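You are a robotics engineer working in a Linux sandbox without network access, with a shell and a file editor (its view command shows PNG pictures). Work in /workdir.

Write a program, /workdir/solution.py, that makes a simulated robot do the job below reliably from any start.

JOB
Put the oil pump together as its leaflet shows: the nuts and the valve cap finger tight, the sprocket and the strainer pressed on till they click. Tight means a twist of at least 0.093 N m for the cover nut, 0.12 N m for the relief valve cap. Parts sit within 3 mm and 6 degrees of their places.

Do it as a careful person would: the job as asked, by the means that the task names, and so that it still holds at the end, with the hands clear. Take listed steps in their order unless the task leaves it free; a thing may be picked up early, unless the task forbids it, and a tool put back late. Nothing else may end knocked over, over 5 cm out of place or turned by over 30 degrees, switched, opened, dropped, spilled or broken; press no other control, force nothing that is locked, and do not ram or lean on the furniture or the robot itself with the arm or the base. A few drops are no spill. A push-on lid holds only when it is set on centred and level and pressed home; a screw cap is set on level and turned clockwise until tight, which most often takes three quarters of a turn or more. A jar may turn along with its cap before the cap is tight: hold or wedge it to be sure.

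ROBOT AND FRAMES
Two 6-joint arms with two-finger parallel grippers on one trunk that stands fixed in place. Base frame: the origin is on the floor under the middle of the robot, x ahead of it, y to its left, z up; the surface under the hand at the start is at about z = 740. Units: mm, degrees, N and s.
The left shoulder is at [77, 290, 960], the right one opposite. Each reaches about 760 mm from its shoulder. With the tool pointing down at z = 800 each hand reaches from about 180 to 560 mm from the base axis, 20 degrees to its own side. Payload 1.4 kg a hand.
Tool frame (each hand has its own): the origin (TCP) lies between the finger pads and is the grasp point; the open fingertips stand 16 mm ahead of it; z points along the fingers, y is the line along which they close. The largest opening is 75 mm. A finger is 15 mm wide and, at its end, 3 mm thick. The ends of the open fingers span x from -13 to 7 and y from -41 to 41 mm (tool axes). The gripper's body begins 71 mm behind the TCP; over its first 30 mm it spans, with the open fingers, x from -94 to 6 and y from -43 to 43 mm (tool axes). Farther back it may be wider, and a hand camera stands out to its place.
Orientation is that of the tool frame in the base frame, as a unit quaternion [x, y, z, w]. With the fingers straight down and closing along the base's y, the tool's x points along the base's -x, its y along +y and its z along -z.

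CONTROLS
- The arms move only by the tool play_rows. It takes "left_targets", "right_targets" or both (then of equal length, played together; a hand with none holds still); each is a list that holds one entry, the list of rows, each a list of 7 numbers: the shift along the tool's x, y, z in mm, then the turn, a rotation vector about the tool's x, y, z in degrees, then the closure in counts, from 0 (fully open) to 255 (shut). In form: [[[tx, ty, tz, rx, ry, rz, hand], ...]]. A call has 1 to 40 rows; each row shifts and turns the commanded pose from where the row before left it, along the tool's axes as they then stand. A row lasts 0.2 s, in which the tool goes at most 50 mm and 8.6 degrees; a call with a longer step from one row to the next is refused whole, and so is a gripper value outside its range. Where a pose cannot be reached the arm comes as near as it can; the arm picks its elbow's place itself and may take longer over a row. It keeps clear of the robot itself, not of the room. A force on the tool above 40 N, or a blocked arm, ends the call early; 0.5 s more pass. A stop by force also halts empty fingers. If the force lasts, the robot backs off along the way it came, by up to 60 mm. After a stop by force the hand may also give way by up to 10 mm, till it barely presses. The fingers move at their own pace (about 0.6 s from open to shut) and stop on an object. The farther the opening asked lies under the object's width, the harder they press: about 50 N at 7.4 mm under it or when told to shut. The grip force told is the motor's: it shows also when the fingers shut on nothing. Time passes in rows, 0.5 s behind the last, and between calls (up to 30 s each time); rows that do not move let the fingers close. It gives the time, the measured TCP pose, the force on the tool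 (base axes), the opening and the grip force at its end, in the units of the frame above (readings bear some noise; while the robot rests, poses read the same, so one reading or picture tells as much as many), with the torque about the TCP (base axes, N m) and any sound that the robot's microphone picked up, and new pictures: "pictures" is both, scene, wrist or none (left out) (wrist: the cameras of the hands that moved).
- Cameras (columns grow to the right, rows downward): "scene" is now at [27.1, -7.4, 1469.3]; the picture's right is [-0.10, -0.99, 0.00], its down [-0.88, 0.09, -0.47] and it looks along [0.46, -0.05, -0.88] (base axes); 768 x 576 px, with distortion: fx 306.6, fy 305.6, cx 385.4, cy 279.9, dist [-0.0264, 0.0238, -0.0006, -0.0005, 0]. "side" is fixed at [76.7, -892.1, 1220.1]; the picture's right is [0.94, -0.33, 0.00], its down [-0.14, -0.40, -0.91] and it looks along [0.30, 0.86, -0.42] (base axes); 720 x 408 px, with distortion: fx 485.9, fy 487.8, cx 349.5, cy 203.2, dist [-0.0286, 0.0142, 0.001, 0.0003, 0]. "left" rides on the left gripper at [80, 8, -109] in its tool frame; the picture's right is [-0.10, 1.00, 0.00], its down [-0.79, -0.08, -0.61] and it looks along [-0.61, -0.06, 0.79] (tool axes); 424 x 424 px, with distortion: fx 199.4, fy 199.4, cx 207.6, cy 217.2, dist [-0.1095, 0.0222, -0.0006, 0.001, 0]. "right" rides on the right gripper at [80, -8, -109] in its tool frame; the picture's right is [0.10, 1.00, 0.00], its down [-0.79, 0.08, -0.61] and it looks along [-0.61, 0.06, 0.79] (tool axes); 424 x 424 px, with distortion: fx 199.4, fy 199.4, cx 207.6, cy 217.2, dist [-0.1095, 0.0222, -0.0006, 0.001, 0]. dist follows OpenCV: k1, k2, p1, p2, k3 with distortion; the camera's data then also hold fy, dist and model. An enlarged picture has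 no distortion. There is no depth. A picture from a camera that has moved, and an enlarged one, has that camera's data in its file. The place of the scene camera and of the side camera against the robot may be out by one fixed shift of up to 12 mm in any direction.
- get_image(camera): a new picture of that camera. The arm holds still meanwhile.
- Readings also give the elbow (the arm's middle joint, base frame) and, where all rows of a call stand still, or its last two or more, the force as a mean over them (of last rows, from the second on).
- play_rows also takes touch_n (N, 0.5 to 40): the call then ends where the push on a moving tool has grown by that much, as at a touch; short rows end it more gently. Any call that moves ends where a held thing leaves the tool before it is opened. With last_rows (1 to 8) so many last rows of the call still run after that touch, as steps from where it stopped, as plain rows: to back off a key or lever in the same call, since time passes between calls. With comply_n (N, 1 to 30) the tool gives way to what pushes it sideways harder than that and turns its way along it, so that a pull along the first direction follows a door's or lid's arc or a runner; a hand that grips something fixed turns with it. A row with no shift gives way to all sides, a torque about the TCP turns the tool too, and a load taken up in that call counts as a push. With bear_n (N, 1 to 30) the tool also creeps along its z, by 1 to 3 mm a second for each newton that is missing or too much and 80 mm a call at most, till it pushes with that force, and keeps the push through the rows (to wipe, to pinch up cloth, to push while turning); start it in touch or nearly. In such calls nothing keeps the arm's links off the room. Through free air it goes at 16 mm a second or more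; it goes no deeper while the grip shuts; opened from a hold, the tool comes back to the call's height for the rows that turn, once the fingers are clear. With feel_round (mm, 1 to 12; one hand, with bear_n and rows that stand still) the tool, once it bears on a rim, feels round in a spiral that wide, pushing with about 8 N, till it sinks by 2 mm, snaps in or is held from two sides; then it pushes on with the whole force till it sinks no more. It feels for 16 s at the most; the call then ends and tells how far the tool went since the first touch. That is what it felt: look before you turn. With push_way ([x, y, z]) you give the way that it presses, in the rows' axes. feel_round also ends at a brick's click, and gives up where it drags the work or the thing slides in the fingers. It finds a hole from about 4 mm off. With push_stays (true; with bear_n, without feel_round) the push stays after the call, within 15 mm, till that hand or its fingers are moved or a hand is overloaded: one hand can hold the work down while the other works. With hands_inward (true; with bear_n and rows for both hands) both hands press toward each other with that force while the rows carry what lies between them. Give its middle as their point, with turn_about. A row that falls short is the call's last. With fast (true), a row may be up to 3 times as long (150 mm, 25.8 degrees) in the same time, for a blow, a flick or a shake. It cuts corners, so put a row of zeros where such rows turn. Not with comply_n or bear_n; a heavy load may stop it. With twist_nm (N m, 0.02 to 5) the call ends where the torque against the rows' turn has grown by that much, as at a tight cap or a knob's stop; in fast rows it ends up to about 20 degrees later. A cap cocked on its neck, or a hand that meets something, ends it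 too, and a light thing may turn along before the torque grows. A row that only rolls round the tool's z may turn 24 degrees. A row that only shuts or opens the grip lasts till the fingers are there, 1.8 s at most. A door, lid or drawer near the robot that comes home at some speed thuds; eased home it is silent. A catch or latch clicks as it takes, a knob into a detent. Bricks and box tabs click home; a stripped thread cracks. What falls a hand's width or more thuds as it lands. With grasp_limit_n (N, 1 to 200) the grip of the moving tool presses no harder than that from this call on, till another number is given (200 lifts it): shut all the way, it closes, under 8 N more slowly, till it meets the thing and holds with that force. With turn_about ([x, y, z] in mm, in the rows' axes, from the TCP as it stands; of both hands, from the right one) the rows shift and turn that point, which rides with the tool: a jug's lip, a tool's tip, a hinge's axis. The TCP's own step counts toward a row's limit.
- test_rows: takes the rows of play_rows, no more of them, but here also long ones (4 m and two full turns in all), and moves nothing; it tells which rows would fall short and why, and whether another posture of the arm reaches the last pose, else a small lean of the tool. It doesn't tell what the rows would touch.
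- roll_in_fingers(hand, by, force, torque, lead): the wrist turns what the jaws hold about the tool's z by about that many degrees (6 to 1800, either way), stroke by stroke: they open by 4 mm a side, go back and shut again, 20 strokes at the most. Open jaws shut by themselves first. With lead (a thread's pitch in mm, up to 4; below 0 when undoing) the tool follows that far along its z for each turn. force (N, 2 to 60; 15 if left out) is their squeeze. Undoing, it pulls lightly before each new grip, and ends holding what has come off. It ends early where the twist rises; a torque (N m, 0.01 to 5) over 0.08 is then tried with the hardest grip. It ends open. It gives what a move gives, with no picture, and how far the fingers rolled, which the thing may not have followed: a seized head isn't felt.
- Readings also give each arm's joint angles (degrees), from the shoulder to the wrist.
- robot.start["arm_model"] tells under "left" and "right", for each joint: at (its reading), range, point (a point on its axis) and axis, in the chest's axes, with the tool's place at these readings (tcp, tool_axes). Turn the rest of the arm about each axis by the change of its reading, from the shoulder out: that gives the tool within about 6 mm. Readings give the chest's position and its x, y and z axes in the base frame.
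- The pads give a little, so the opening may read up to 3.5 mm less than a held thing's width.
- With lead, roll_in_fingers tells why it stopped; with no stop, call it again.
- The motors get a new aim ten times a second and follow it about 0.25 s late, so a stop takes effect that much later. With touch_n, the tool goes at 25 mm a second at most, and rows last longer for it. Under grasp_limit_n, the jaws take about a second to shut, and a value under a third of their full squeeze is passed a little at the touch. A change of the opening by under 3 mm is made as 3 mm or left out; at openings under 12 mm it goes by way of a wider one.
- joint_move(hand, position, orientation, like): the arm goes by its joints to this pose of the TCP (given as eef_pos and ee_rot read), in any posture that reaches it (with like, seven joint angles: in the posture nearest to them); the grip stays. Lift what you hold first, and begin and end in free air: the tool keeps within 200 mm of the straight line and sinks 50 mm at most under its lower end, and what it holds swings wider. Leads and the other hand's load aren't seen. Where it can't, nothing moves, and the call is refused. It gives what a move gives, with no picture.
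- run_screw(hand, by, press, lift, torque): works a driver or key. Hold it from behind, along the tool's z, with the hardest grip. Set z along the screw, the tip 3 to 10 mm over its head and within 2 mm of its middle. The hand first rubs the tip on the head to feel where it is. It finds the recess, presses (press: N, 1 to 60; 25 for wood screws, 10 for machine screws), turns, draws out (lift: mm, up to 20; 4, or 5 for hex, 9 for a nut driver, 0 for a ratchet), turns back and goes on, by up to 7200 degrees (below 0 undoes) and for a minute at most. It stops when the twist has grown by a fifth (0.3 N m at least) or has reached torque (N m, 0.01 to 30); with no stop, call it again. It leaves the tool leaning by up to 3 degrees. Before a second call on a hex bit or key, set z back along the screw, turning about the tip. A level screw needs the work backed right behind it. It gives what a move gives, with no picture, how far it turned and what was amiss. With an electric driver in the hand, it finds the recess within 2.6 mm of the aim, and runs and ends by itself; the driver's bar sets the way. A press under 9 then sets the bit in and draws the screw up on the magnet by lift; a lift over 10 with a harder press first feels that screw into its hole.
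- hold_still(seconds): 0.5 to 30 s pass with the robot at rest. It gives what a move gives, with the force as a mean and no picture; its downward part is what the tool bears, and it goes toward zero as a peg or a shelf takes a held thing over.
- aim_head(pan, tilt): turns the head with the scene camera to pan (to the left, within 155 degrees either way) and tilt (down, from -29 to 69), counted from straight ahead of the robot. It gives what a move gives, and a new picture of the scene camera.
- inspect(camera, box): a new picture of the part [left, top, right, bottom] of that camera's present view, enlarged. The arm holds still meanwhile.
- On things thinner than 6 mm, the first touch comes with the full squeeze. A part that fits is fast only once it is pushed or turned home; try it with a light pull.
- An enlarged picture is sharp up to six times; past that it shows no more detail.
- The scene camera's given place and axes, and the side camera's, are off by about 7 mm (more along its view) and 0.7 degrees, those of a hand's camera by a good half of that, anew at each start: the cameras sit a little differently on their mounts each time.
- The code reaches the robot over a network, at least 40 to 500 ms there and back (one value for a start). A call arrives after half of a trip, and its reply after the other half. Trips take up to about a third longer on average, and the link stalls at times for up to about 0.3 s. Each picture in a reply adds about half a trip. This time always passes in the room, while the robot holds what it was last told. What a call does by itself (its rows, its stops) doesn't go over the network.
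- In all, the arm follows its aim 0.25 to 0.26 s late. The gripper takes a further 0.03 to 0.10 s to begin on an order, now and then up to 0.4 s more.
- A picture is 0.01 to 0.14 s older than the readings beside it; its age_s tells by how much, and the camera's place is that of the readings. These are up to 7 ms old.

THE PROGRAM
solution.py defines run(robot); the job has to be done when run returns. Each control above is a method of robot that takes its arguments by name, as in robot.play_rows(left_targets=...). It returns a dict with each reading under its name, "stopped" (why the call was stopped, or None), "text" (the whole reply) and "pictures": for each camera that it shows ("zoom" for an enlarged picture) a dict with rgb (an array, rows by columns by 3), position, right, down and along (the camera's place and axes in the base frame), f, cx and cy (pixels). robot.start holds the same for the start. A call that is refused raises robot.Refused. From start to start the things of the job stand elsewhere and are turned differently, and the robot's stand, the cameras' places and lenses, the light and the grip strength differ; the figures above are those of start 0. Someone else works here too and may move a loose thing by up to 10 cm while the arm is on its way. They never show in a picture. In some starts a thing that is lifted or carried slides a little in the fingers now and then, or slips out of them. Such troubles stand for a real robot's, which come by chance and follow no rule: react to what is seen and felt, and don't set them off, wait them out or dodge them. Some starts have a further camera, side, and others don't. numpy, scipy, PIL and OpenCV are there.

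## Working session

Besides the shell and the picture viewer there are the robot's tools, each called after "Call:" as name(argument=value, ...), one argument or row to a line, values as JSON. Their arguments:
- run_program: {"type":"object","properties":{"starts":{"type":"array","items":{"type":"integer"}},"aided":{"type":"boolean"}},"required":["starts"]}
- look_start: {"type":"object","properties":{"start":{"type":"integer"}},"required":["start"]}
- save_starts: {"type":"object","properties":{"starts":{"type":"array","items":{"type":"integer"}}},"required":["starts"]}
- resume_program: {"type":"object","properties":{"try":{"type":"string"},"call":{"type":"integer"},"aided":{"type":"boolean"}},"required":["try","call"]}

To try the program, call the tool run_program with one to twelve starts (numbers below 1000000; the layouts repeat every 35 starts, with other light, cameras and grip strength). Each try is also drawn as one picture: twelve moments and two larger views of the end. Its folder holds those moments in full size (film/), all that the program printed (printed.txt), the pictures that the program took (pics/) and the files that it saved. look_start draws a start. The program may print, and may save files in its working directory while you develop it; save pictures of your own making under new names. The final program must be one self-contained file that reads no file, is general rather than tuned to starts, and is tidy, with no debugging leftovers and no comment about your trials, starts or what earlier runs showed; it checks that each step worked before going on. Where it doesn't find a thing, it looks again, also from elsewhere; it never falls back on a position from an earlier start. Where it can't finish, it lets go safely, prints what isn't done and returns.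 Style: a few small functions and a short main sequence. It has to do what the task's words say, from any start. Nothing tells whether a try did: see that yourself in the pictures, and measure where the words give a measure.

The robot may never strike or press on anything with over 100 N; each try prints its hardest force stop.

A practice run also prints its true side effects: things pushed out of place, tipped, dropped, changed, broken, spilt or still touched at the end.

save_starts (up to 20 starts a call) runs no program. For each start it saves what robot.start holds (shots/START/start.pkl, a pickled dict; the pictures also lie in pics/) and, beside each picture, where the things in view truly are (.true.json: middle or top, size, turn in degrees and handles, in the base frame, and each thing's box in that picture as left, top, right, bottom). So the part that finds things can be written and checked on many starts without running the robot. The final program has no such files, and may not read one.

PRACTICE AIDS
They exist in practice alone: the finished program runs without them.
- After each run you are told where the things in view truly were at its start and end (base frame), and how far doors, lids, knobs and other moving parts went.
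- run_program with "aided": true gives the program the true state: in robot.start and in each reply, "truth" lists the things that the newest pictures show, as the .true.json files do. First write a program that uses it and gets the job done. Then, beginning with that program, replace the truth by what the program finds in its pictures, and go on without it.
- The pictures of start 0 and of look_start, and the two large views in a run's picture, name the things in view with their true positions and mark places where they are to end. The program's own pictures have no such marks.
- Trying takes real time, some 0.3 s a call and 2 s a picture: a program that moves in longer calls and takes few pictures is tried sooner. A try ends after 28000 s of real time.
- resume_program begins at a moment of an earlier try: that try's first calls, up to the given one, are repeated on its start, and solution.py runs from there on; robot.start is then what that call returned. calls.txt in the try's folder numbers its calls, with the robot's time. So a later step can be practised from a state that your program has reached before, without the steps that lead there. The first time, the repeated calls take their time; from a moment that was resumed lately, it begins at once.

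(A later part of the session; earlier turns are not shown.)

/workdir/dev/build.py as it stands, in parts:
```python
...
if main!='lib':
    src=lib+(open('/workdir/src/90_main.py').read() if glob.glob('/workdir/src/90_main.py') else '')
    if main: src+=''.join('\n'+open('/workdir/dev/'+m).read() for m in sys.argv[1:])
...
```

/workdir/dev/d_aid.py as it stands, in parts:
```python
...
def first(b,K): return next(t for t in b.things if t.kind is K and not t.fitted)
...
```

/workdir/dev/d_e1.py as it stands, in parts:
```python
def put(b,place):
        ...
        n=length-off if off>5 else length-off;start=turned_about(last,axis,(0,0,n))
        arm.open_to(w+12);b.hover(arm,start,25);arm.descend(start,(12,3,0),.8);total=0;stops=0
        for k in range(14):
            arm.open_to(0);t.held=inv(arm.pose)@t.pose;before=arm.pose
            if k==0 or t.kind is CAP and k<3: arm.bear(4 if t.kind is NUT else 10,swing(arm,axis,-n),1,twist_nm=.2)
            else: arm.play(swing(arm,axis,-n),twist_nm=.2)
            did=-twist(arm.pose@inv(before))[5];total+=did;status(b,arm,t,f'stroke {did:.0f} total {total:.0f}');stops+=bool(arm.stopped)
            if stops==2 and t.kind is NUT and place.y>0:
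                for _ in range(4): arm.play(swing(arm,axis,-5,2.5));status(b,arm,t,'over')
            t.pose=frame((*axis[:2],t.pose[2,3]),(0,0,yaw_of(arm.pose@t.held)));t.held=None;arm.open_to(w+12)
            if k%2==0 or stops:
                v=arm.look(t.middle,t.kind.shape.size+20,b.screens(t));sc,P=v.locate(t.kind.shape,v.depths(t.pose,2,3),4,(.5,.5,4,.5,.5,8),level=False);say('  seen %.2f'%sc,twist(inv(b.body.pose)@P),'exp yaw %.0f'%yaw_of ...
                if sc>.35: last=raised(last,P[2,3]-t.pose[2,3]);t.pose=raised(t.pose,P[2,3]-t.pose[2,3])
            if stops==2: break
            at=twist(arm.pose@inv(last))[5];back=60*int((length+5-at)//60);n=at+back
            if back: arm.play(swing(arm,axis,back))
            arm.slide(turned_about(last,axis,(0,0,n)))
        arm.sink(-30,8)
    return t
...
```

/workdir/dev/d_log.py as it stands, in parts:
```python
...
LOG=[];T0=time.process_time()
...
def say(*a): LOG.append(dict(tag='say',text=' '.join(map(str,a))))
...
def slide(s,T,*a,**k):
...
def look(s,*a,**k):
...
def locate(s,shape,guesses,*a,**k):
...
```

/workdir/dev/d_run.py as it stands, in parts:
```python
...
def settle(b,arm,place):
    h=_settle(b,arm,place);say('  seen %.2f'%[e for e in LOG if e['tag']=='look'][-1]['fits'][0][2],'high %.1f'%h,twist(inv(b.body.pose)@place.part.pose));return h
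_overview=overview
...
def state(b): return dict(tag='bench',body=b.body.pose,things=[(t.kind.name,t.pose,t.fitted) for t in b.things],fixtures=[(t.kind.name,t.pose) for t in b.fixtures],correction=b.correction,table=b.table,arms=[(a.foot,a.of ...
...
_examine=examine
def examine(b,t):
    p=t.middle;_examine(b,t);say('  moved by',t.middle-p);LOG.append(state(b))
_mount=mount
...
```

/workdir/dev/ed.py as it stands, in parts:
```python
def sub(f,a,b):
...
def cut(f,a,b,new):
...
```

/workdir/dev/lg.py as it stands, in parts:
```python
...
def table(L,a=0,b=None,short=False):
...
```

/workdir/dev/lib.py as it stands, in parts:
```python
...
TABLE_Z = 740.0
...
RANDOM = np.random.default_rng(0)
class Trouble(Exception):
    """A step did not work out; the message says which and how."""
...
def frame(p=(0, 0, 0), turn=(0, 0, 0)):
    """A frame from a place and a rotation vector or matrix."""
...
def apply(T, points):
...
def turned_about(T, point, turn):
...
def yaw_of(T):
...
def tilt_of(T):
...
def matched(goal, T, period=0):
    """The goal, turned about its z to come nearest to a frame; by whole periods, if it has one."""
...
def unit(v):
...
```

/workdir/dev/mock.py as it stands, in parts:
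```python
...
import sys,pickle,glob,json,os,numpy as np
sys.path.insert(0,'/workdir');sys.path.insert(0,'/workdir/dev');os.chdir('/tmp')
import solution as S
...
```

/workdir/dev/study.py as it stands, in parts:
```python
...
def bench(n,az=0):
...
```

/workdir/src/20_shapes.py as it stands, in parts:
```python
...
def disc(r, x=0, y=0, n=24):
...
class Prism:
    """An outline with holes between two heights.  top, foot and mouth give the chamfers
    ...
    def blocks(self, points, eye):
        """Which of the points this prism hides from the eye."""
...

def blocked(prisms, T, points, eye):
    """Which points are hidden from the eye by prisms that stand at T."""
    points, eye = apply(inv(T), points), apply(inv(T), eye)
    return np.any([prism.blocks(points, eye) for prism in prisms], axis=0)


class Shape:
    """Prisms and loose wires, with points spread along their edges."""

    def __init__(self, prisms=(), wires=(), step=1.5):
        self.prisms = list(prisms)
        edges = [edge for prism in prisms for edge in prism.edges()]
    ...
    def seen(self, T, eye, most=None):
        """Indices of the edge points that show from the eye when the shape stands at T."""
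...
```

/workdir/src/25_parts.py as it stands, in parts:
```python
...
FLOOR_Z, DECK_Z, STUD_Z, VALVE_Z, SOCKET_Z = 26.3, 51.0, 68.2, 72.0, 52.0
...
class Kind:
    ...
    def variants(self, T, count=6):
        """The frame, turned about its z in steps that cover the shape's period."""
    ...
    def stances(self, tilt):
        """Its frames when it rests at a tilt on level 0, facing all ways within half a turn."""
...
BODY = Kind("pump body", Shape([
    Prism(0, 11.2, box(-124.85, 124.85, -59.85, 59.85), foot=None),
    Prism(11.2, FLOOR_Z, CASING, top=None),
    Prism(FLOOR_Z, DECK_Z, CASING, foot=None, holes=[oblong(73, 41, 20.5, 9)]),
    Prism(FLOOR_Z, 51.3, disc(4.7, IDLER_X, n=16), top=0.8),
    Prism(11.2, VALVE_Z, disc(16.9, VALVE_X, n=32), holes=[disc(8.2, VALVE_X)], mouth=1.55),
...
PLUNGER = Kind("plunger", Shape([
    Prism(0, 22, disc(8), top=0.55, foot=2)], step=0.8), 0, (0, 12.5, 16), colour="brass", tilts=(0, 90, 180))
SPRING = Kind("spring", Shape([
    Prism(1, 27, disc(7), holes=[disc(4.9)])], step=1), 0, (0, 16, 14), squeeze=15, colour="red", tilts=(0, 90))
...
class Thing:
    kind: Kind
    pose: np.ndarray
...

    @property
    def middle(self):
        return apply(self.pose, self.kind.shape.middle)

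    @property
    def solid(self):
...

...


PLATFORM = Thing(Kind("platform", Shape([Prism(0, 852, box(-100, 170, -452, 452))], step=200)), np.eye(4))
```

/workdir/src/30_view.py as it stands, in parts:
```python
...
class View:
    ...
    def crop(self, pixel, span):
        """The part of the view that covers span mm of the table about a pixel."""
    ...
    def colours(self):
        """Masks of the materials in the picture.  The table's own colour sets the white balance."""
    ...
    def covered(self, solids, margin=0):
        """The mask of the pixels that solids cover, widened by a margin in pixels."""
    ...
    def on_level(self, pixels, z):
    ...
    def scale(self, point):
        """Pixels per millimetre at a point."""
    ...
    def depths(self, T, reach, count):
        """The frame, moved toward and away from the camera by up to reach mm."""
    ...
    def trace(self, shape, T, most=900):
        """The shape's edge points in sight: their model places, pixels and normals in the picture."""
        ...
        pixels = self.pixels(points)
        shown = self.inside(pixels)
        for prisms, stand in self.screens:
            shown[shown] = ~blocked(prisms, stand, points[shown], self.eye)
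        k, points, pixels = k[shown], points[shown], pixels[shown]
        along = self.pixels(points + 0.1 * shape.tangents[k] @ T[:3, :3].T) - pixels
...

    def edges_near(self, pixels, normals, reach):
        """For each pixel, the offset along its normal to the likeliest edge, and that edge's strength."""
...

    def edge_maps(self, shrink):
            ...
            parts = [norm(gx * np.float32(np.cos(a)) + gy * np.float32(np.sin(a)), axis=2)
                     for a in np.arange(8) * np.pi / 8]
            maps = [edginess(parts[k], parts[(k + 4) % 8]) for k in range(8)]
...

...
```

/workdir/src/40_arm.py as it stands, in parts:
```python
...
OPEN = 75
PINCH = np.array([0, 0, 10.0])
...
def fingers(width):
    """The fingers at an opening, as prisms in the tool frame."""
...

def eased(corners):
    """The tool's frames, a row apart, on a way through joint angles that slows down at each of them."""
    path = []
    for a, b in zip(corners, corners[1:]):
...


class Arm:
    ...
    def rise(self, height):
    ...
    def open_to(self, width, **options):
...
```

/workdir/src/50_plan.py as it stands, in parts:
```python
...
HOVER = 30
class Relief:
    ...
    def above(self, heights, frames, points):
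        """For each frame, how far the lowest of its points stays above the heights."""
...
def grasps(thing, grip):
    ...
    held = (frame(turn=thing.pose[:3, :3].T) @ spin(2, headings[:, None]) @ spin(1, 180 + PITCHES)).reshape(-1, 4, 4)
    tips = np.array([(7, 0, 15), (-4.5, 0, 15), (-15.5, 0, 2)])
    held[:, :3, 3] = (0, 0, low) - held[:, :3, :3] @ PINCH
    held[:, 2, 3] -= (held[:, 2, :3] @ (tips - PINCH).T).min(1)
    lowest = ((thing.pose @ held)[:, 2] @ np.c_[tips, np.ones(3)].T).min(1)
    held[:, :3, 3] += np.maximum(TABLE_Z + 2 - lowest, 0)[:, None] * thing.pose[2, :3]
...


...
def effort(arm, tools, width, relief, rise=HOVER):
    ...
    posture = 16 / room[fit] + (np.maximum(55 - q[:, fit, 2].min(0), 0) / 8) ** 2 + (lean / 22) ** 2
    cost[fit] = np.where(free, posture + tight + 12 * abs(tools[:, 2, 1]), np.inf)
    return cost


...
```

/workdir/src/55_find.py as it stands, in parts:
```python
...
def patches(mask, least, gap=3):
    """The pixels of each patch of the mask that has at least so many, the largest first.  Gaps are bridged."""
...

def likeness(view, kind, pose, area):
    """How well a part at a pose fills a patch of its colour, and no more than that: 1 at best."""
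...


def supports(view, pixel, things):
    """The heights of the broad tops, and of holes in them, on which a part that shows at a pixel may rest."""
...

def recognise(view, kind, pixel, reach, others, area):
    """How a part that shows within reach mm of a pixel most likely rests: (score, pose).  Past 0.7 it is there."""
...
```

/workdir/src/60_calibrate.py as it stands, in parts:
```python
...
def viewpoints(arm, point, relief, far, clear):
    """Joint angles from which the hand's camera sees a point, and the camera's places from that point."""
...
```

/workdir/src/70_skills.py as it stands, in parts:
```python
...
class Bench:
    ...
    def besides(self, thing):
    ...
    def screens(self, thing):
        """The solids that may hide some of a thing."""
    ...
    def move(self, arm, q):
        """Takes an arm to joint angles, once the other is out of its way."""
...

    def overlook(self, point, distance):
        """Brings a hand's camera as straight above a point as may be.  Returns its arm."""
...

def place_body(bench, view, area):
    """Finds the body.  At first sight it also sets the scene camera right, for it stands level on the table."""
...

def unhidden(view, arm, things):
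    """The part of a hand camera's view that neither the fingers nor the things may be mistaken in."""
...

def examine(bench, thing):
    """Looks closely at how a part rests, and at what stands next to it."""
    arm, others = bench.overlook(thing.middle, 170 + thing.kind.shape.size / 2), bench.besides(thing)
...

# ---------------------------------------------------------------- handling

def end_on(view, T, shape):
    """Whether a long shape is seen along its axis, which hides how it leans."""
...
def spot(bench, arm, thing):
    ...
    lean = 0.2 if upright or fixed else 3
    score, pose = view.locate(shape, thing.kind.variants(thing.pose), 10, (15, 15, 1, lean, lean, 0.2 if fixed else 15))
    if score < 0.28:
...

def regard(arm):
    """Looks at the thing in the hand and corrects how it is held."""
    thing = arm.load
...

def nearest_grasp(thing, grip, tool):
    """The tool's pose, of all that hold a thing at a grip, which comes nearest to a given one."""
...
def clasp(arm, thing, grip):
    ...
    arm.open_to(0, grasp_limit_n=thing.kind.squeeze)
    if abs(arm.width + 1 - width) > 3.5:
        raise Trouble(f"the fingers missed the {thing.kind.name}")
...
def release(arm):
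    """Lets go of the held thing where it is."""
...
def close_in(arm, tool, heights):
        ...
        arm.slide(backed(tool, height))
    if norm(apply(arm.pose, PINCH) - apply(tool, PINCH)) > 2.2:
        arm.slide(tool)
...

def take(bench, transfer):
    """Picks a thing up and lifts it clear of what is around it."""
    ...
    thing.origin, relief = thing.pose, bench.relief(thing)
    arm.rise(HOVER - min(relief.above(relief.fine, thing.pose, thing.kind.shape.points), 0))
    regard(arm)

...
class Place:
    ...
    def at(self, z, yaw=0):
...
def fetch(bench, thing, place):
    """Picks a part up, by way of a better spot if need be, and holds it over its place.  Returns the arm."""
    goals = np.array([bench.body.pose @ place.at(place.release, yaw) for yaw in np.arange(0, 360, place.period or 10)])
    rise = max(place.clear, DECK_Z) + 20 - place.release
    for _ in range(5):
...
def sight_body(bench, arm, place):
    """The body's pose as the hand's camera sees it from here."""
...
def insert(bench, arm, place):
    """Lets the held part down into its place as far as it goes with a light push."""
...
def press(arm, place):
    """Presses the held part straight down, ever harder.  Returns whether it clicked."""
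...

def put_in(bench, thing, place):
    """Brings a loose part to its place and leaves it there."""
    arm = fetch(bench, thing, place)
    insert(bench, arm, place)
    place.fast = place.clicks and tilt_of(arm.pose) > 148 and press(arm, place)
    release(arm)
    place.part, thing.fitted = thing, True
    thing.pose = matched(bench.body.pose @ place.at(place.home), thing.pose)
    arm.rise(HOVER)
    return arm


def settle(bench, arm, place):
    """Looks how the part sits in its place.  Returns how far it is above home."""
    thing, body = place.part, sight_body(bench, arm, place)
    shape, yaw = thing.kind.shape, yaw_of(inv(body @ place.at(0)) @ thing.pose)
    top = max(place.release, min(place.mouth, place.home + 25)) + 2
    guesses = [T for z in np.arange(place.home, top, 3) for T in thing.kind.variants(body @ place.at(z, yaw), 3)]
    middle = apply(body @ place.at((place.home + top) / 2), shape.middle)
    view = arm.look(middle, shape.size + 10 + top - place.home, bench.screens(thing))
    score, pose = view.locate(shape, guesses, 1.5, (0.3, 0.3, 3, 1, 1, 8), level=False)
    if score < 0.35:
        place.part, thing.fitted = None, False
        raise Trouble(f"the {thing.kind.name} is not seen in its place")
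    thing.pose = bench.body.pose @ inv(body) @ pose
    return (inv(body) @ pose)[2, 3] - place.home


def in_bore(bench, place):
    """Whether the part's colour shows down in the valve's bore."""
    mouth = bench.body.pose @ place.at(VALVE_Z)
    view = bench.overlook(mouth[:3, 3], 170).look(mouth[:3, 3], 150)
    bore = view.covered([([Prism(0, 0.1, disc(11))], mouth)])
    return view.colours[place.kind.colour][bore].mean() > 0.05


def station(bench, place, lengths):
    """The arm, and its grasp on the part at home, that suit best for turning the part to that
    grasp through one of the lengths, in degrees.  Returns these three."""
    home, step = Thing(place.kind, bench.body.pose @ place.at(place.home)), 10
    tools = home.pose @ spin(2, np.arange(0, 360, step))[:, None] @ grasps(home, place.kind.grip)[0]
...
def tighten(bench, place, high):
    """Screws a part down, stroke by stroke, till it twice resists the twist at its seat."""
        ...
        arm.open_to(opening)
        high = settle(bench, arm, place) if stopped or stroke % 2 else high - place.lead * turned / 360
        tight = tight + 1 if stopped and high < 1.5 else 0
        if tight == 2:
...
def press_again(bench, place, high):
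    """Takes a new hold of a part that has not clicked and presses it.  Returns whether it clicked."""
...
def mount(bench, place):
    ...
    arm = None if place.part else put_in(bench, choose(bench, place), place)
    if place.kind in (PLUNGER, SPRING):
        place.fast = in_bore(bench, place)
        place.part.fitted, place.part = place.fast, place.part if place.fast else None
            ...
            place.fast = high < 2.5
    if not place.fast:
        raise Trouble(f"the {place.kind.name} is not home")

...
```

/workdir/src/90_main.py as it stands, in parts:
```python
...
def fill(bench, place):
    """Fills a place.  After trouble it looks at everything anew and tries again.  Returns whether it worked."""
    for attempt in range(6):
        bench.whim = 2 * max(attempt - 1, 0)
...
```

```bash
cd /workdir/dev; cat > /tmp/e5.py <<'EOF'
import sys; sys.path.insert(0,'/workdir/dev')
from ed import *
K='src/70_skills.py';L='src/50_plan.py';P='src/25_parts.py';C='src/60_calibrate.py';M='src/90_main.py';F='src/55_find.py';A='src/40_arm.py';V='src/30_view.py';S='src/20_shapes.py'
cut(P,'''
    @property
    def lookalike''','''

PLATFORM''','''
    @property
    def points(self):
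        return apply(self.pose, self.kind.shape.points)
''')
cut(S,'def blocked(','class Shape','''def blocked(solids, points, eye):
    """Which points are hidden from the eye by the solids, each given as (prisms, frame)."""
    hidden = np.zeros(len(points), bool)
    for prisms, T in solids:
        local, origin = apply(inv(T), points), apply(inv(T), eye)
        for prism in prisms:
            hidden |= prism.blocks(local, origin)
    return hidden


''')
sub(V,'''        shown = self.inside(pixels)
        for prisms, stand in self.screens:
            shown[shown] = ~blocked(prisms, stand, points[shown], self.eye)
''','''        shown = self.inside(pixels) & ~blocked(self.screens, points, self.eye)
''')
sub(V,'''    def edges_near(''','''    def shows(self, shape, T):
        """The share of the shape that neither the screens nor the picture's border hide."""
        return len(self.trace(shape, T, 200)[0]) / max(len(shape.seen(T, self.eye, 200)), 1)

    def edges_near(''')
cut(F,'def likeness(','def supports','''def unexplained(view, colour, things):
    """The pixels of a colour that none of the things accounts for.  The body is grey above its base."""
    solids = [(thing.kind.shape.prisms[thing.kind is BODY:], thing.pose) for thing in things
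              if colour == ("grey" if thing.kind is BODY else thing.kind.colour)]
    return view.colours[colour] & ~view.covered(solids, 2.5 * view.scale(view.on_level(view.extent / 2, TABLE_Z)))


def likeness(view, kind, pose, mask):
    """How well a part at a pose fills a patch of the mask, and no more than that: 1 at best."""
    inside, rim, around = (view.covered([(kind.shape.prisms, pose)], margin * view.scale(pose[:3, 3])) for margin in (0, 1.5, 5))
    count = np.count_nonzero
    return count(mask & inside) / (count(inside) + 1) - count(mask & around & ~rim) / (count(around & ~rim) + 1)


''')
cut(F,'def recognise(',None,'''def recognise(view, kind, pixel, reach, others, mask):
    """How a part that shows in the mask, within reach mm of a pixel, most likely rests: (score, pose).
    Both its edges and its colour count; past 0.7 it is there."""
    shape, part, found = kind.shape, view.crop(pixel, 1.3 * kind.shape.size + 2 * reach + 10), []
    tilts = [way * tilt for tilt in kind.tilts + kind.propped for way in ((1, -1) if tilt % 180 else (1,))]
    for tilt, height in product(tilts, [TABLE_Z] + supports(view, pixel, others)):
        guesses = [frame(view.on_level(pixel, middle[2] + height) - middle) @ T
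                   for T in kind.stances(tilt) for middle in [apply(T, shape.middle)]]
        lean, perched = 3 if tilt % 180 else 0.1, height > TABLE_Z
        slack = (15, 15, 1 + 1.5 * perched, lean, lean, 15)
        edges, pose = part.locate(shape, guesses, reach, slack, keep=2)
        if lean > 1:
            middle = apply(pose, shape.middle)
            guesses = [turned_about(T, middle, (0, 0, yaw)) for T in kind.variants(pose, 3) for yaw in (0, -5, 5, -10, 10)]
            edges, pose = part.locate(shape, guesses, 4, slack, keep=2)
        colour = likeness(view, kind, pose, mask)
        found.append((edges + colour + 2 * min(edges - 0.25, colour - 0.2, 0) - 0.04 * perched - abs(tilt) / 2000, pose))
    return max(found, key=lambda found: found[0])


def find_parts(view, wanted, known, area):
    """Looks for the wanted kinds in an area of the view, the clearest first.  Returns the things found."""
    wanted, found, tried = list(wanted), [], {}
    while wanted:
        offers = []
        for colour in {kind.colour for kind in wanted}:
            mask = area & unexplained(view, colour, known + found)
            for pixels in patches(mask, 60):
                extent = 2 * cv2.minEnclosingCircle(cv2.convexHull(np.float32(view.on_level(pixels, TABLE_Z)[:, :2])))[1]
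                for kind in {kind for kind in wanted if kind.colour == colour and 0.35 < extent / kind.shape.size < 4}:
                    key, reach = (kind, len(pixels), *pixels[0]), 4 + kind.shape.size / 6 + abs(extent - kind.shape.size) / 2
                    if key not in tried:
                        tried[key] = recognise(view, kind, pixels.mean(0), reach, known, mask)
                    offers.append((*tried[key], kind))
        score, pose, kind = max(offers, key=lambda offer: offer[0], default=(0, None, None))
        if score < 0.65:
            break
        found.append(Thing(kind, pose))
        wanted.remove(kind)
    return found
''')
sub(L,"tips = np.array([(7, 0, 15), (-4.5, 0, 15), (-15.5, 0, 2)])","tips = np.array([(7, 0, 15), (7, 0, 6), (-4.5, 0, 15), (-15.5, 0, 2)])")
sub(L,"np.c_[tips, np.ones(3)]","np.c_[tips, np.ones(len(tips))]")
sub(L,'''    cost[fit] = np.where(free, posture + tight + 12 * abs(tools[:, 2, 1]), np.inf)''','''    blind = relief.above(relief.fine, tools, SIGHT) < 0
    cost[fit] = np.where(free, posture + tight + 5 * blind + 12 * abs(tools[:, 2, 1]), np.inf)''')
sub(A,'''

def eased(''','''SIGHT = np.linspace((12, 0, -8), (80, 0, -109), 15)  # along the camera's line of sight to the jaws


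def eased(''')
cut(K,'    def overlook(','def place_body','''    def overlook(self, points, distance, screens=(), slant=0):
        """Brings a hand's camera above some points, slant mm aside, to where the screens hide few of them.
        Returns its arm."""
        relief, middle, offers = self.relief(), points.mean(0), []
        for arm in self.arms:
            postures, eyes = viewpoints(arm, middle, relief, (distance, distance + 150), 15)
            costs = abs(norm(eyes[:, :2], axis=1) - slant) + eyes[:, 2] / 3 + norm(postures - arm.q, axis=1) / 8
            order = np.argsort(costs + 30 * self.whim * RANDOM.random(len(costs)))
            offers += [(costs[k] + 500 * blocked(screens, points, middle + eyes[k]).mean(), arm, postures[k])
                       for k in (*order[:3], *order[3:600:15])]
        if not offers:
            raise Trouble("no hand's camera can be brought to see that place")
        _, arm, q = min(offers, key=lambda offer: offer[0] + 20 * self.whim * RANDOM.random())
        self.move(arm, q)
        if arm.closure:
            arm.open_to(OPEN)
        return arm


''')
sub(K,"order = np.argsort(costs + 30 * self.whim * RANDOM.random(len(costs)))","order = np.argsort(costs)")
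cut(K,'def unhidden(','# ---------------------------------------------------------------- handling','''def past_fingers(view, arm):
    return ~view.covered([(fingers(arm.width), arm.pose)], 8)


def examine(bench, thing):
    """Looks closely at how a part rests, and at what stands next to it.  Returns whether it is there."""
    kind, others = thing.kind, bench.besides(thing)
    for slant in 0, 90:
        arm = bench.overlook(thing.points[::20], 170 + kind.shape.size / 2, bench.screens(thing), slant)
        view = arm.look(thing.middle, kind.shape.size + 80, bench.screens(thing))
        mask = past_fingers(view, arm) & unexplained(view, kind.colour, others)
        score, pose = recognise(view, kind, view.pixels(thing.middle), 20, others, mask)
        if score > 0.55:
            break
    else:
        return False
    thing.pose = pose
    for other in others:
        if other is not bench.body and not other.fitted and norm(other.middle - thing.middle) < 200:
            view.screens[1:] = bench.screens(other)
            score, pose = view.locate(other.kind.shape, [other.pose], 6, (3, 3, 0.01, 0.01, 0.01, 1), keep=1)
            other.pose = pose if score > 0.4 else other.pose
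    return True


def hideouts(bench):
    """Where to look for a part: behind and at the known things first, then all over the table."""
    big = [thing.middle[:2] for thing in bench.things if thing.kind.grip is None]
    leaning = [thing.middle[:2] for thing in bench.things if thing.kind.propped and tilt_of(thing.pose) > 10]
    grid = [np.array(p) for p in product(range(70, 800, 160), range(-800, 801, 160))
            if cv2.pointPolygonTest(bench.table, p, True) > -60]
    return [np.array([*p, TABLE_Z]) for p in [p + 50 * unit(p) for p in big] + leaning + sorted(grid, key=norm)]


def search(bench, kind):
    """Looks for a part with the hands' cameras."""
    for point in hideouts(bench):
        with suppress(Trouble):
            arm = bench.overlook(point[None], 220)
            view = arm.look(point, 280, [thing.solid for thing in bench.things + bench.fixtures])
            for thing in find_parts(view, [kind], bench.things, past_fingers(view, arm)):
                bench.things.append(thing)
                if examine(bench, thing):
                    return thing
                bench.things.remove(thing)
    raise Trouble(f"the {kind.name} is not found")


''')
cut(K,'''    score, pose = view.locate(shape, thing.kind.variants(thing.pose), 10''','def nearest_grasp','''    slack, shown = (15, 15, 1, lean, lean, 0.2 if fixed else 15), view.shows(shape, thing.pose)
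    score, pose = view.locate(shape, thing.kind.variants(thing.pose), 10 if shown > 0.6 else 4, slack)
    if score > 0.28 and shown > 0.3:
        thing.pose = pose
    elif shown > 0.6:
        raise Trouble(f"the {thing.kind.name} is not where it was")


def regard(bench, arm):
    """Looks at the thing in the hand and corrects how it is held."""
    thing = arm.load
    shape, thing.pose = thing.kind.shape, arm.pose @ thing.held
    view = arm.look(thing.middle, shape.size + 16, bench.screens(thing))
    lean = 0.1 if end_on(view, thing.pose, shape) else 3
    slack, axes = (3, 1, 1, min(lean, 1), lean, lean), arm.pose[:3, :3]
    score, pose = view.locate(shape, view.depths(thing.pose, 4, 3), 6, slack, axes, level=False)
    if score < 0.45:
        slid = [turned_about(T, apply(arm.pose, PINCH), angle * axes[:, 1])
                for T in view.depths(thing.pose, 8, 5) for angle in (0, -7, 7, -15, 15)]
        second = view.locate(shape, slid, 12, slack, axes, level=False)
        score, pose = second if second[0] > score + 0.05 else (score, pose)
    clear = view.shows(shape, thing.pose) > 0.45
    if arm.width < 4 or clear and score < 0.24:
        raise Trouble(f"the {thing.kind.name} is not seen in the hand")
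    if clear:
        thing.pose, thing.held = pose, inv(arm.pose) @ pose


''')
sub(K,"if abs(arm.width + 1 - width) > 3.5:","if abs(arm.width - width) > 5:")
cut(K,'''    if norm(apply(arm.pose, PINCH) - apply(tool, PINCH)) > 2.2:''','def take(','''    for _ in range(4):
        miss = apply(arm.pose, PINCH) - apply(tool, PINCH)
        if norm(miss) < 2.2:
            return
        arm.slide(frame(0.35 * miss) @ tool)
    if norm(apply(arm.pose, PINCH) - apply(tool, PINCH)) > 5:
        raise Trouble(f"something is in the way of the {arm.name} hand")


''')
sub(K,'''thing.kind.shape.points), 0))
    regard(arm)''','''thing.kind.shape.points), 0))
    regard(bench, arm)''')
sub(K,'''    regard(arm)
    return matched''','''    regard(bench, arm)
    return matched''')
sub(K,'''        examine(bench, thing)
        transfer''','''        if not examine(bench, thing):
            raise Trouble(f"the {thing.kind.name} is not where it was")
        transfer''')
cut(K,'def put_in(','def station(','''def put_in(bench, thing, place):
    """Brings a loose part to its place and leaves it there.  Returns the arm."""
    arm = fetch(bench, thing, place)
    try:
        insert(bench, arm, place)
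        place.fast = place.clicks and tilt_of(arm.pose) > 148 and press(arm, place)
        release(arm)
    finally:
        if arm.load is None or arm.width < 4:
            place.part, thing.fitted = thing, True
            thing.pose = matched(bench.body.pose @ place.at(place.home), thing.pose)
    arm.rise(HOVER)
    return arm


def settle(bench, arm, place):
    """Looks how the part sits in its place.  Returns how far it is above home, or None if it is not seen."""
    thing, body = place.part, sight_body(bench, arm, place)
    shape, yaw = thing.kind.shape, yaw_of(inv(body @ place.at(0)) @ thing.pose)
    top = max(place.release, min(place.mouth, place.home + 25)) + 2
    guesses = [T for z in np.arange(place.home, top, 3) for T in thing.kind.variants(body @ place.at(z, yaw), 3)]
    middle = apply(body @ place.at((place.home + top) / 2), shape.middle)
    view = arm.look(middle, shape.size + 10 + top - place.home, bench.screens(thing))
    score, pose = view.locate(shape, guesses, 1.5, (0.3, 0.3, 3, 1, 1, 8), level=False)
    if score < 0.38 or view.shows(shape, pose) < 0.15:
        return None
    thing.pose = bench.body.pose @ inv(body) @ pose
    return (inv(body) @ pose)[2, 3] - place.home


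def in_bore(bench, place):
    """Whether the part's colour shows down in the valve's bore."""
    mouth = bench.body.pose @ place.at(VALVE_Z)
    view = bench.overlook(mouth[None, :3, 3], 170).look(mouth[:3, 3], 150)
    bore = view.covered([([Prism(0, 0.1, disc(11))], mouth)])
    return view.colours[place.kind.colour][bore].mean() > 0.05


def seated(bench, arm, place):
    """How far the part is above home, seen by an arm that is there, or else from above.
    If it is not in its place after all, it counts as loose again."""
    thing, high = place.part, None
    if place.kind in (PLUNGER, SPRING):
        high = 0 if in_bore(bench, place) or in_bore(bench, place) else None
    else:
        high = arm and settle(bench, arm, place)
        for slant in 70, 110:
            if high is None:
                high = settle(bench, bench.overlook(thing.points[::20], 190, bench.screens(thing), slant), place)
    if high is None:
        place.part, place.fast, thing.fitted = None, False, False
        raise Trouble(f"the {thing.kind.name} is not seen in its place")
    return high


''')
sub(K,"    thing, high = place.part, None\n","    thing = place.part\n")
sub(K,'''        high = settle(bench, arm, place) if stopped or stroke % 2 else high - place.lead * turned / 360
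''','''        seen = settle(bench, arm, place) if stopped or stroke % 2 else None
        high = high - place.lead * turned / 360 if seen is None else seen
''')
cut(K,'''    if place.kind in (PLUNGER, SPRING):
        place.fast''','''    if not place.fast:
        raise Trouble(f"the {place.kind.name} is not home")''','''    high = seated(bench, arm, place)
    if place.lead:
        place.fast = tighten(bench, place, high)
    elif place.clicks:
        place.fast = place.fast or press_again(bench, place, high)
    else:
        place.fast = high < 2.5
''')
sub(K,"place.period or 10)])\n    rise","place.period or 10)])\n    rise")
sub(M,"range(6)","range(8)")
sub('dev/d_log.py',"say('  seen %.2f'%[e for e in LOG if e['tag']=='look'][-1]['fits'][0][2],'high %.1f'%h,","say('  seen %.2f'%[e for e in LOG if e['tag']=='look'][-1]['fits'][0][2],'high %.1f'%(-99 if h is None else h),")
sub('dev/d_run.py',"p=t.middle;_examine(b,t);say('  moved by',t.middle-p);LOG.append(state(b))","p=t.middle;r=_examine(b,t);say('  moved by',t.middle-p,r);LOG.append(state(b));return r")
EOF
python3 /tmp/e5.py; python3 build.py d_log.py d_run.py; export OPENBLAS_NUM_THREADS=1; python3 sv1.py > /tmp/sv.txt 2>&1 & timeout 500 python3 mock.py 2 1; wait; cat /tmp/sv.txt
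```

```text
2 found 11 42.7s car [256.3 527.7] -0 mem 518
     drive gear [-6.1 -1.7  2.9] tilt 108/108
26 found 7 28.5s car [572.6 133.2] -46 mem 544
     valve board [47.1 47.6 -0. ] tilt 0/0
0 found 11 51.8s car [187.6 506.7] 1 mem 555
1 found 11 37.8s car [194.5 493.4] 0 mem 568
10 found 11 29.8s car [295.9 542.7] 1 mem 568
11 found 11 32.0s car [287.8 550. ] -0 mem 568
12 found 11 28.9s car [287.7 440.5] -0 mem 568
13 found 11 33.1s car [200.5 580.7] 0 mem 568
16 found 11 29.9s car [345.2 443.9] 1 mem 568
     valve board [ 626.4 -371.3  752. ] tilt 0/0
28 found 11 32.7s car [249.1 497.5] 1 mem 569
31 found 11 37.9s car [188.2 546.2] 0 mem 574
     spring [ 1.2  7.  -0.2] tilt 95/90
6 found 11 39.8s car [146.2 592.6] -0 mem 598
8 found 11 27.7s car [183.7 487.4] -0 mem 598
9 found 11 35.6s car [207.5 435. ] -0 mem 598
     drive gear [ 3.1  4.6 -8.3] tilt 0/0Traceback (most recent call last):
  File "/tmp/e5.py", line 293, in <module>
    sub('dev/d_log.py',"say('  seen %.2f'%[e for e in LOG if e['tag']=='look'][-1]['fits'][0][2],'high %.1f'%h,","say('  seen %.2f'%[e for e in LOG if e['tag']=='look'][-1]['fits'][0][2],'high %.1f'%(-99 if h is None else h),")
    ~~~^^^^^^^^^^^^^^^^^^^^^^^^^^^^^^^^^^^^^^^^^^^^^^^^^^^^^^^^^^^^^^^^^^^^^^^^^^^^^^^^^^^^^^^^^^^^^^^^^^^^^^^^^^^^^^^^^^^^^^^^^^^^^^^^^^^^^^^^^^^^^^^^^^^^^^^^^^^^^^^^^^^^^^^^^^^^^^^^^^^^^^^^^^^^^^^^^^^^^^^^^^^^^^^^^^^^^^^^^^^^
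  File "/workdir/dev/ed.py", line 2, in sub
    s=open('/workdir/'+f).read();assert s.count(a)==1,(f,a,s.count(a));open('/workdir/'+f,'w').write(s.replace(a,b))
                                        ^^^^^^^^^^^^^
AssertionError: ('dev/d_log.py', "say('  seen %.2f'%[e for e in LOG if e['tag']=='look'][-1]['fits'][0][2],'high %.1f'%h,", 0)
```

```bash
cd /workdir; cat dev/d_run.py; wc -l src/*.py dev/*.py; cat dev/build.py
```

```text
B=[];_run=run;_print=print
def print(*a): say('PRINT',*a);_print(*a)
def status(b,arm,label):
    thing=arm.load;P=inv(b.body.pose)@arm.pose@thing.held;r=arm.reply
    say(f"  {label}: at",P[:3,3],'tilt %.1f'%tilt_of(P),'yaw %.0f'%yaw_of(P),'F',r[arm.name+'_force'],'Mz',r[arm.name+'_wrist_torque'][2],'w',arm.width,'lag %.1f'%arm.lag,(arm.stopped or '')[:40],r.get('heard') or '')
_settle=settle
def settle(b,arm,place):
    h=_settle(b,arm,place);say('  seen %.2f'%[e for e in LOG if e['tag']=='look'][-1]['fits'][0][2],'high %.1f'%h,twist(inv(b.body.pose)@place.part.pose));return h
_overview=overview
def overview(robot):
    tr=robot.aim_head(pan=0,tilt=60).get('truth');v=_overview(robot);LOG.append(dict(tag='overview',truth=tr,jpg=cv2.imencode('.jpg',v.rgb,[cv2.IMWRITE_JPEG_QUALITY,97,cv2.IMWRITE_JPEG_SAMPLING_FACTOR,cv2.IMWRITE_JPEG_SAMPLING_FACTOR_444])[1],camera=v.camera,focal=v.focal,centre=v.centre));return v
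def state(b): return dict(tag='bench',body=b.body.pose,things=[(t.kind.name,t.pose,t.fitted) for t in b.things],fixtures=[(t.kind.name,t.pose) for t in b.fixtures],correction=b.correction,table=b.table,arms=[(a.foot,a.offsets,a.mount,a.magnify) for a in b.arms])
_survey=survey
def survey(b):
    B[:]=[b];_survey(b);LOG.append(state(b));say('survey',len([t for t in b.things if t.kind.grip]),'parts',[f'{t.kind.name} {tilt_of(t.pose):.0f}' for t in b.things if tilt_of(t.pose)>5])
_adjust=adjust
def adjust(arm,*a): arm.misses=_adjust(arm,*a);return arm.misses
_calibrate=calibrate
def calibrate(a,*x):
    try: _calibrate(a,*x)
    finally: say(a.name,'cal',getattr(a,'misses',None),'foot',(a.foot-a.stand)[:3,3],'off',a.offsets,'mag %.4f'%a.magnify)
_recognise=recognise
def recognise(v,kind,*a):
    r=_recognise(v,kind,*a)
    if hasattr(v,'entry'): v.entry['fits']=[(NAMES[id(kind.shape)],r[1],*r)];say('  recognised',kind.name,'%.2f'%r[0],r[1][:3,3],'tilt %.0f'%tilt_of(r[1]),'low %.1f'%kind.shape.lowest(r[1]))
    return r
_examine=examine
def examine(b,t):
    p=t.middle;_examine(b,t);say('  moved by',t.middle-p);LOG.append(state(b))
_mount=mount
def mount(b,place): say('>>',place.kind.name,'t',max(a.reply['time_s'] for a in b.arms));_mount(b,place)
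def run(robot):
    try: _run(robot)
    except Exception: print('Trace',traceback.format_exc()[-900:])
    finally: dump()
    86 src/10_geom.py
   125 src/20_shapes.py
   102 src/25_parts.py
   209 src/30_view.py
   206 src/40_arm.py
   187 src/50_plan.py
   162 src/55_find.py
    75 src/60_calibrate.py
   545 src/70_skills.py
    53 src/90_main.py
    21 dev/ba0.py
    64 dev/base0.py
    22 dev/bl.py
     9 dev/build.py
    46 dev/cal1.py
    22 dev/cal10.py
    11 dev/cal2.py
    41 dev/cal3.py
    41 dev/cal4.py
    18 dev/cal5.py
    45 dev/cal6.py
    45 dev/cal7.py
    26 dev/cal8.py
    22 dev/cal9.py
    32 dev/d_aid.py
    67 dev/d_collect.py
    69 dev/d_e1.py
    27 dev/d_e2.py
    24 dev/d_e3.py
    25 dev/d_fr.py
    21 dev/d_grip.py
    39 dev/d_log.py
    35 dev/d_run.py
    10 dev/ds.py
     4 dev/ed.py
    14 dev/free.py
    12 dev/fric.py
    72 dev/geo2.py
    43 dev/geo3.py
    11 dev/geo_body.py
    18 dev/georef.py
     8 dev/lay.py
    18 dev/lb.py
    34 dev/lg.py
  1697 dev/lib.py
    59 dev/mock.py
    16 dev/mont.py
    22 dev/mos.py
     6 dev/pick.py
    12 dev/plot.py
     7 dev/raw1.py
     5 dev/says.py
    13 dev/showlog.py
    10 dev/stiff.py
    21 dev/study.py
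    21 dev/study2.py
     7 dev/study3.py
    36 dev/study4.py
    15 dev/study5.py
    25 dev/sv1.py
    21 dev/sv2.py
     9 dev/t.py
    99 dev/vis0.py
     8 dev/why.py
  4875 total
import sys,glob
main=sys.argv[1] if len(sys.argv)>1 else None
fs=[f for f in sorted(glob.glob('/workdir/src/[0-8]*.py'))]
lib=''.join(open(f).read() for f in fs)
open('/workdir/dev/lib.py','w').write(lib)
if main!='lib':
    src=lib+(open('/workdir/src/90_main.py').read() if glob.glob('/workdir/src/90_main.py') else '')
    if main: src+=''.join('\n'+open('/workdir/dev/'+m).read() for m in sys.argv[1:])
    compile(src,'solution.py','exec'); open('/workdir/solution.py','w').write(src)
```

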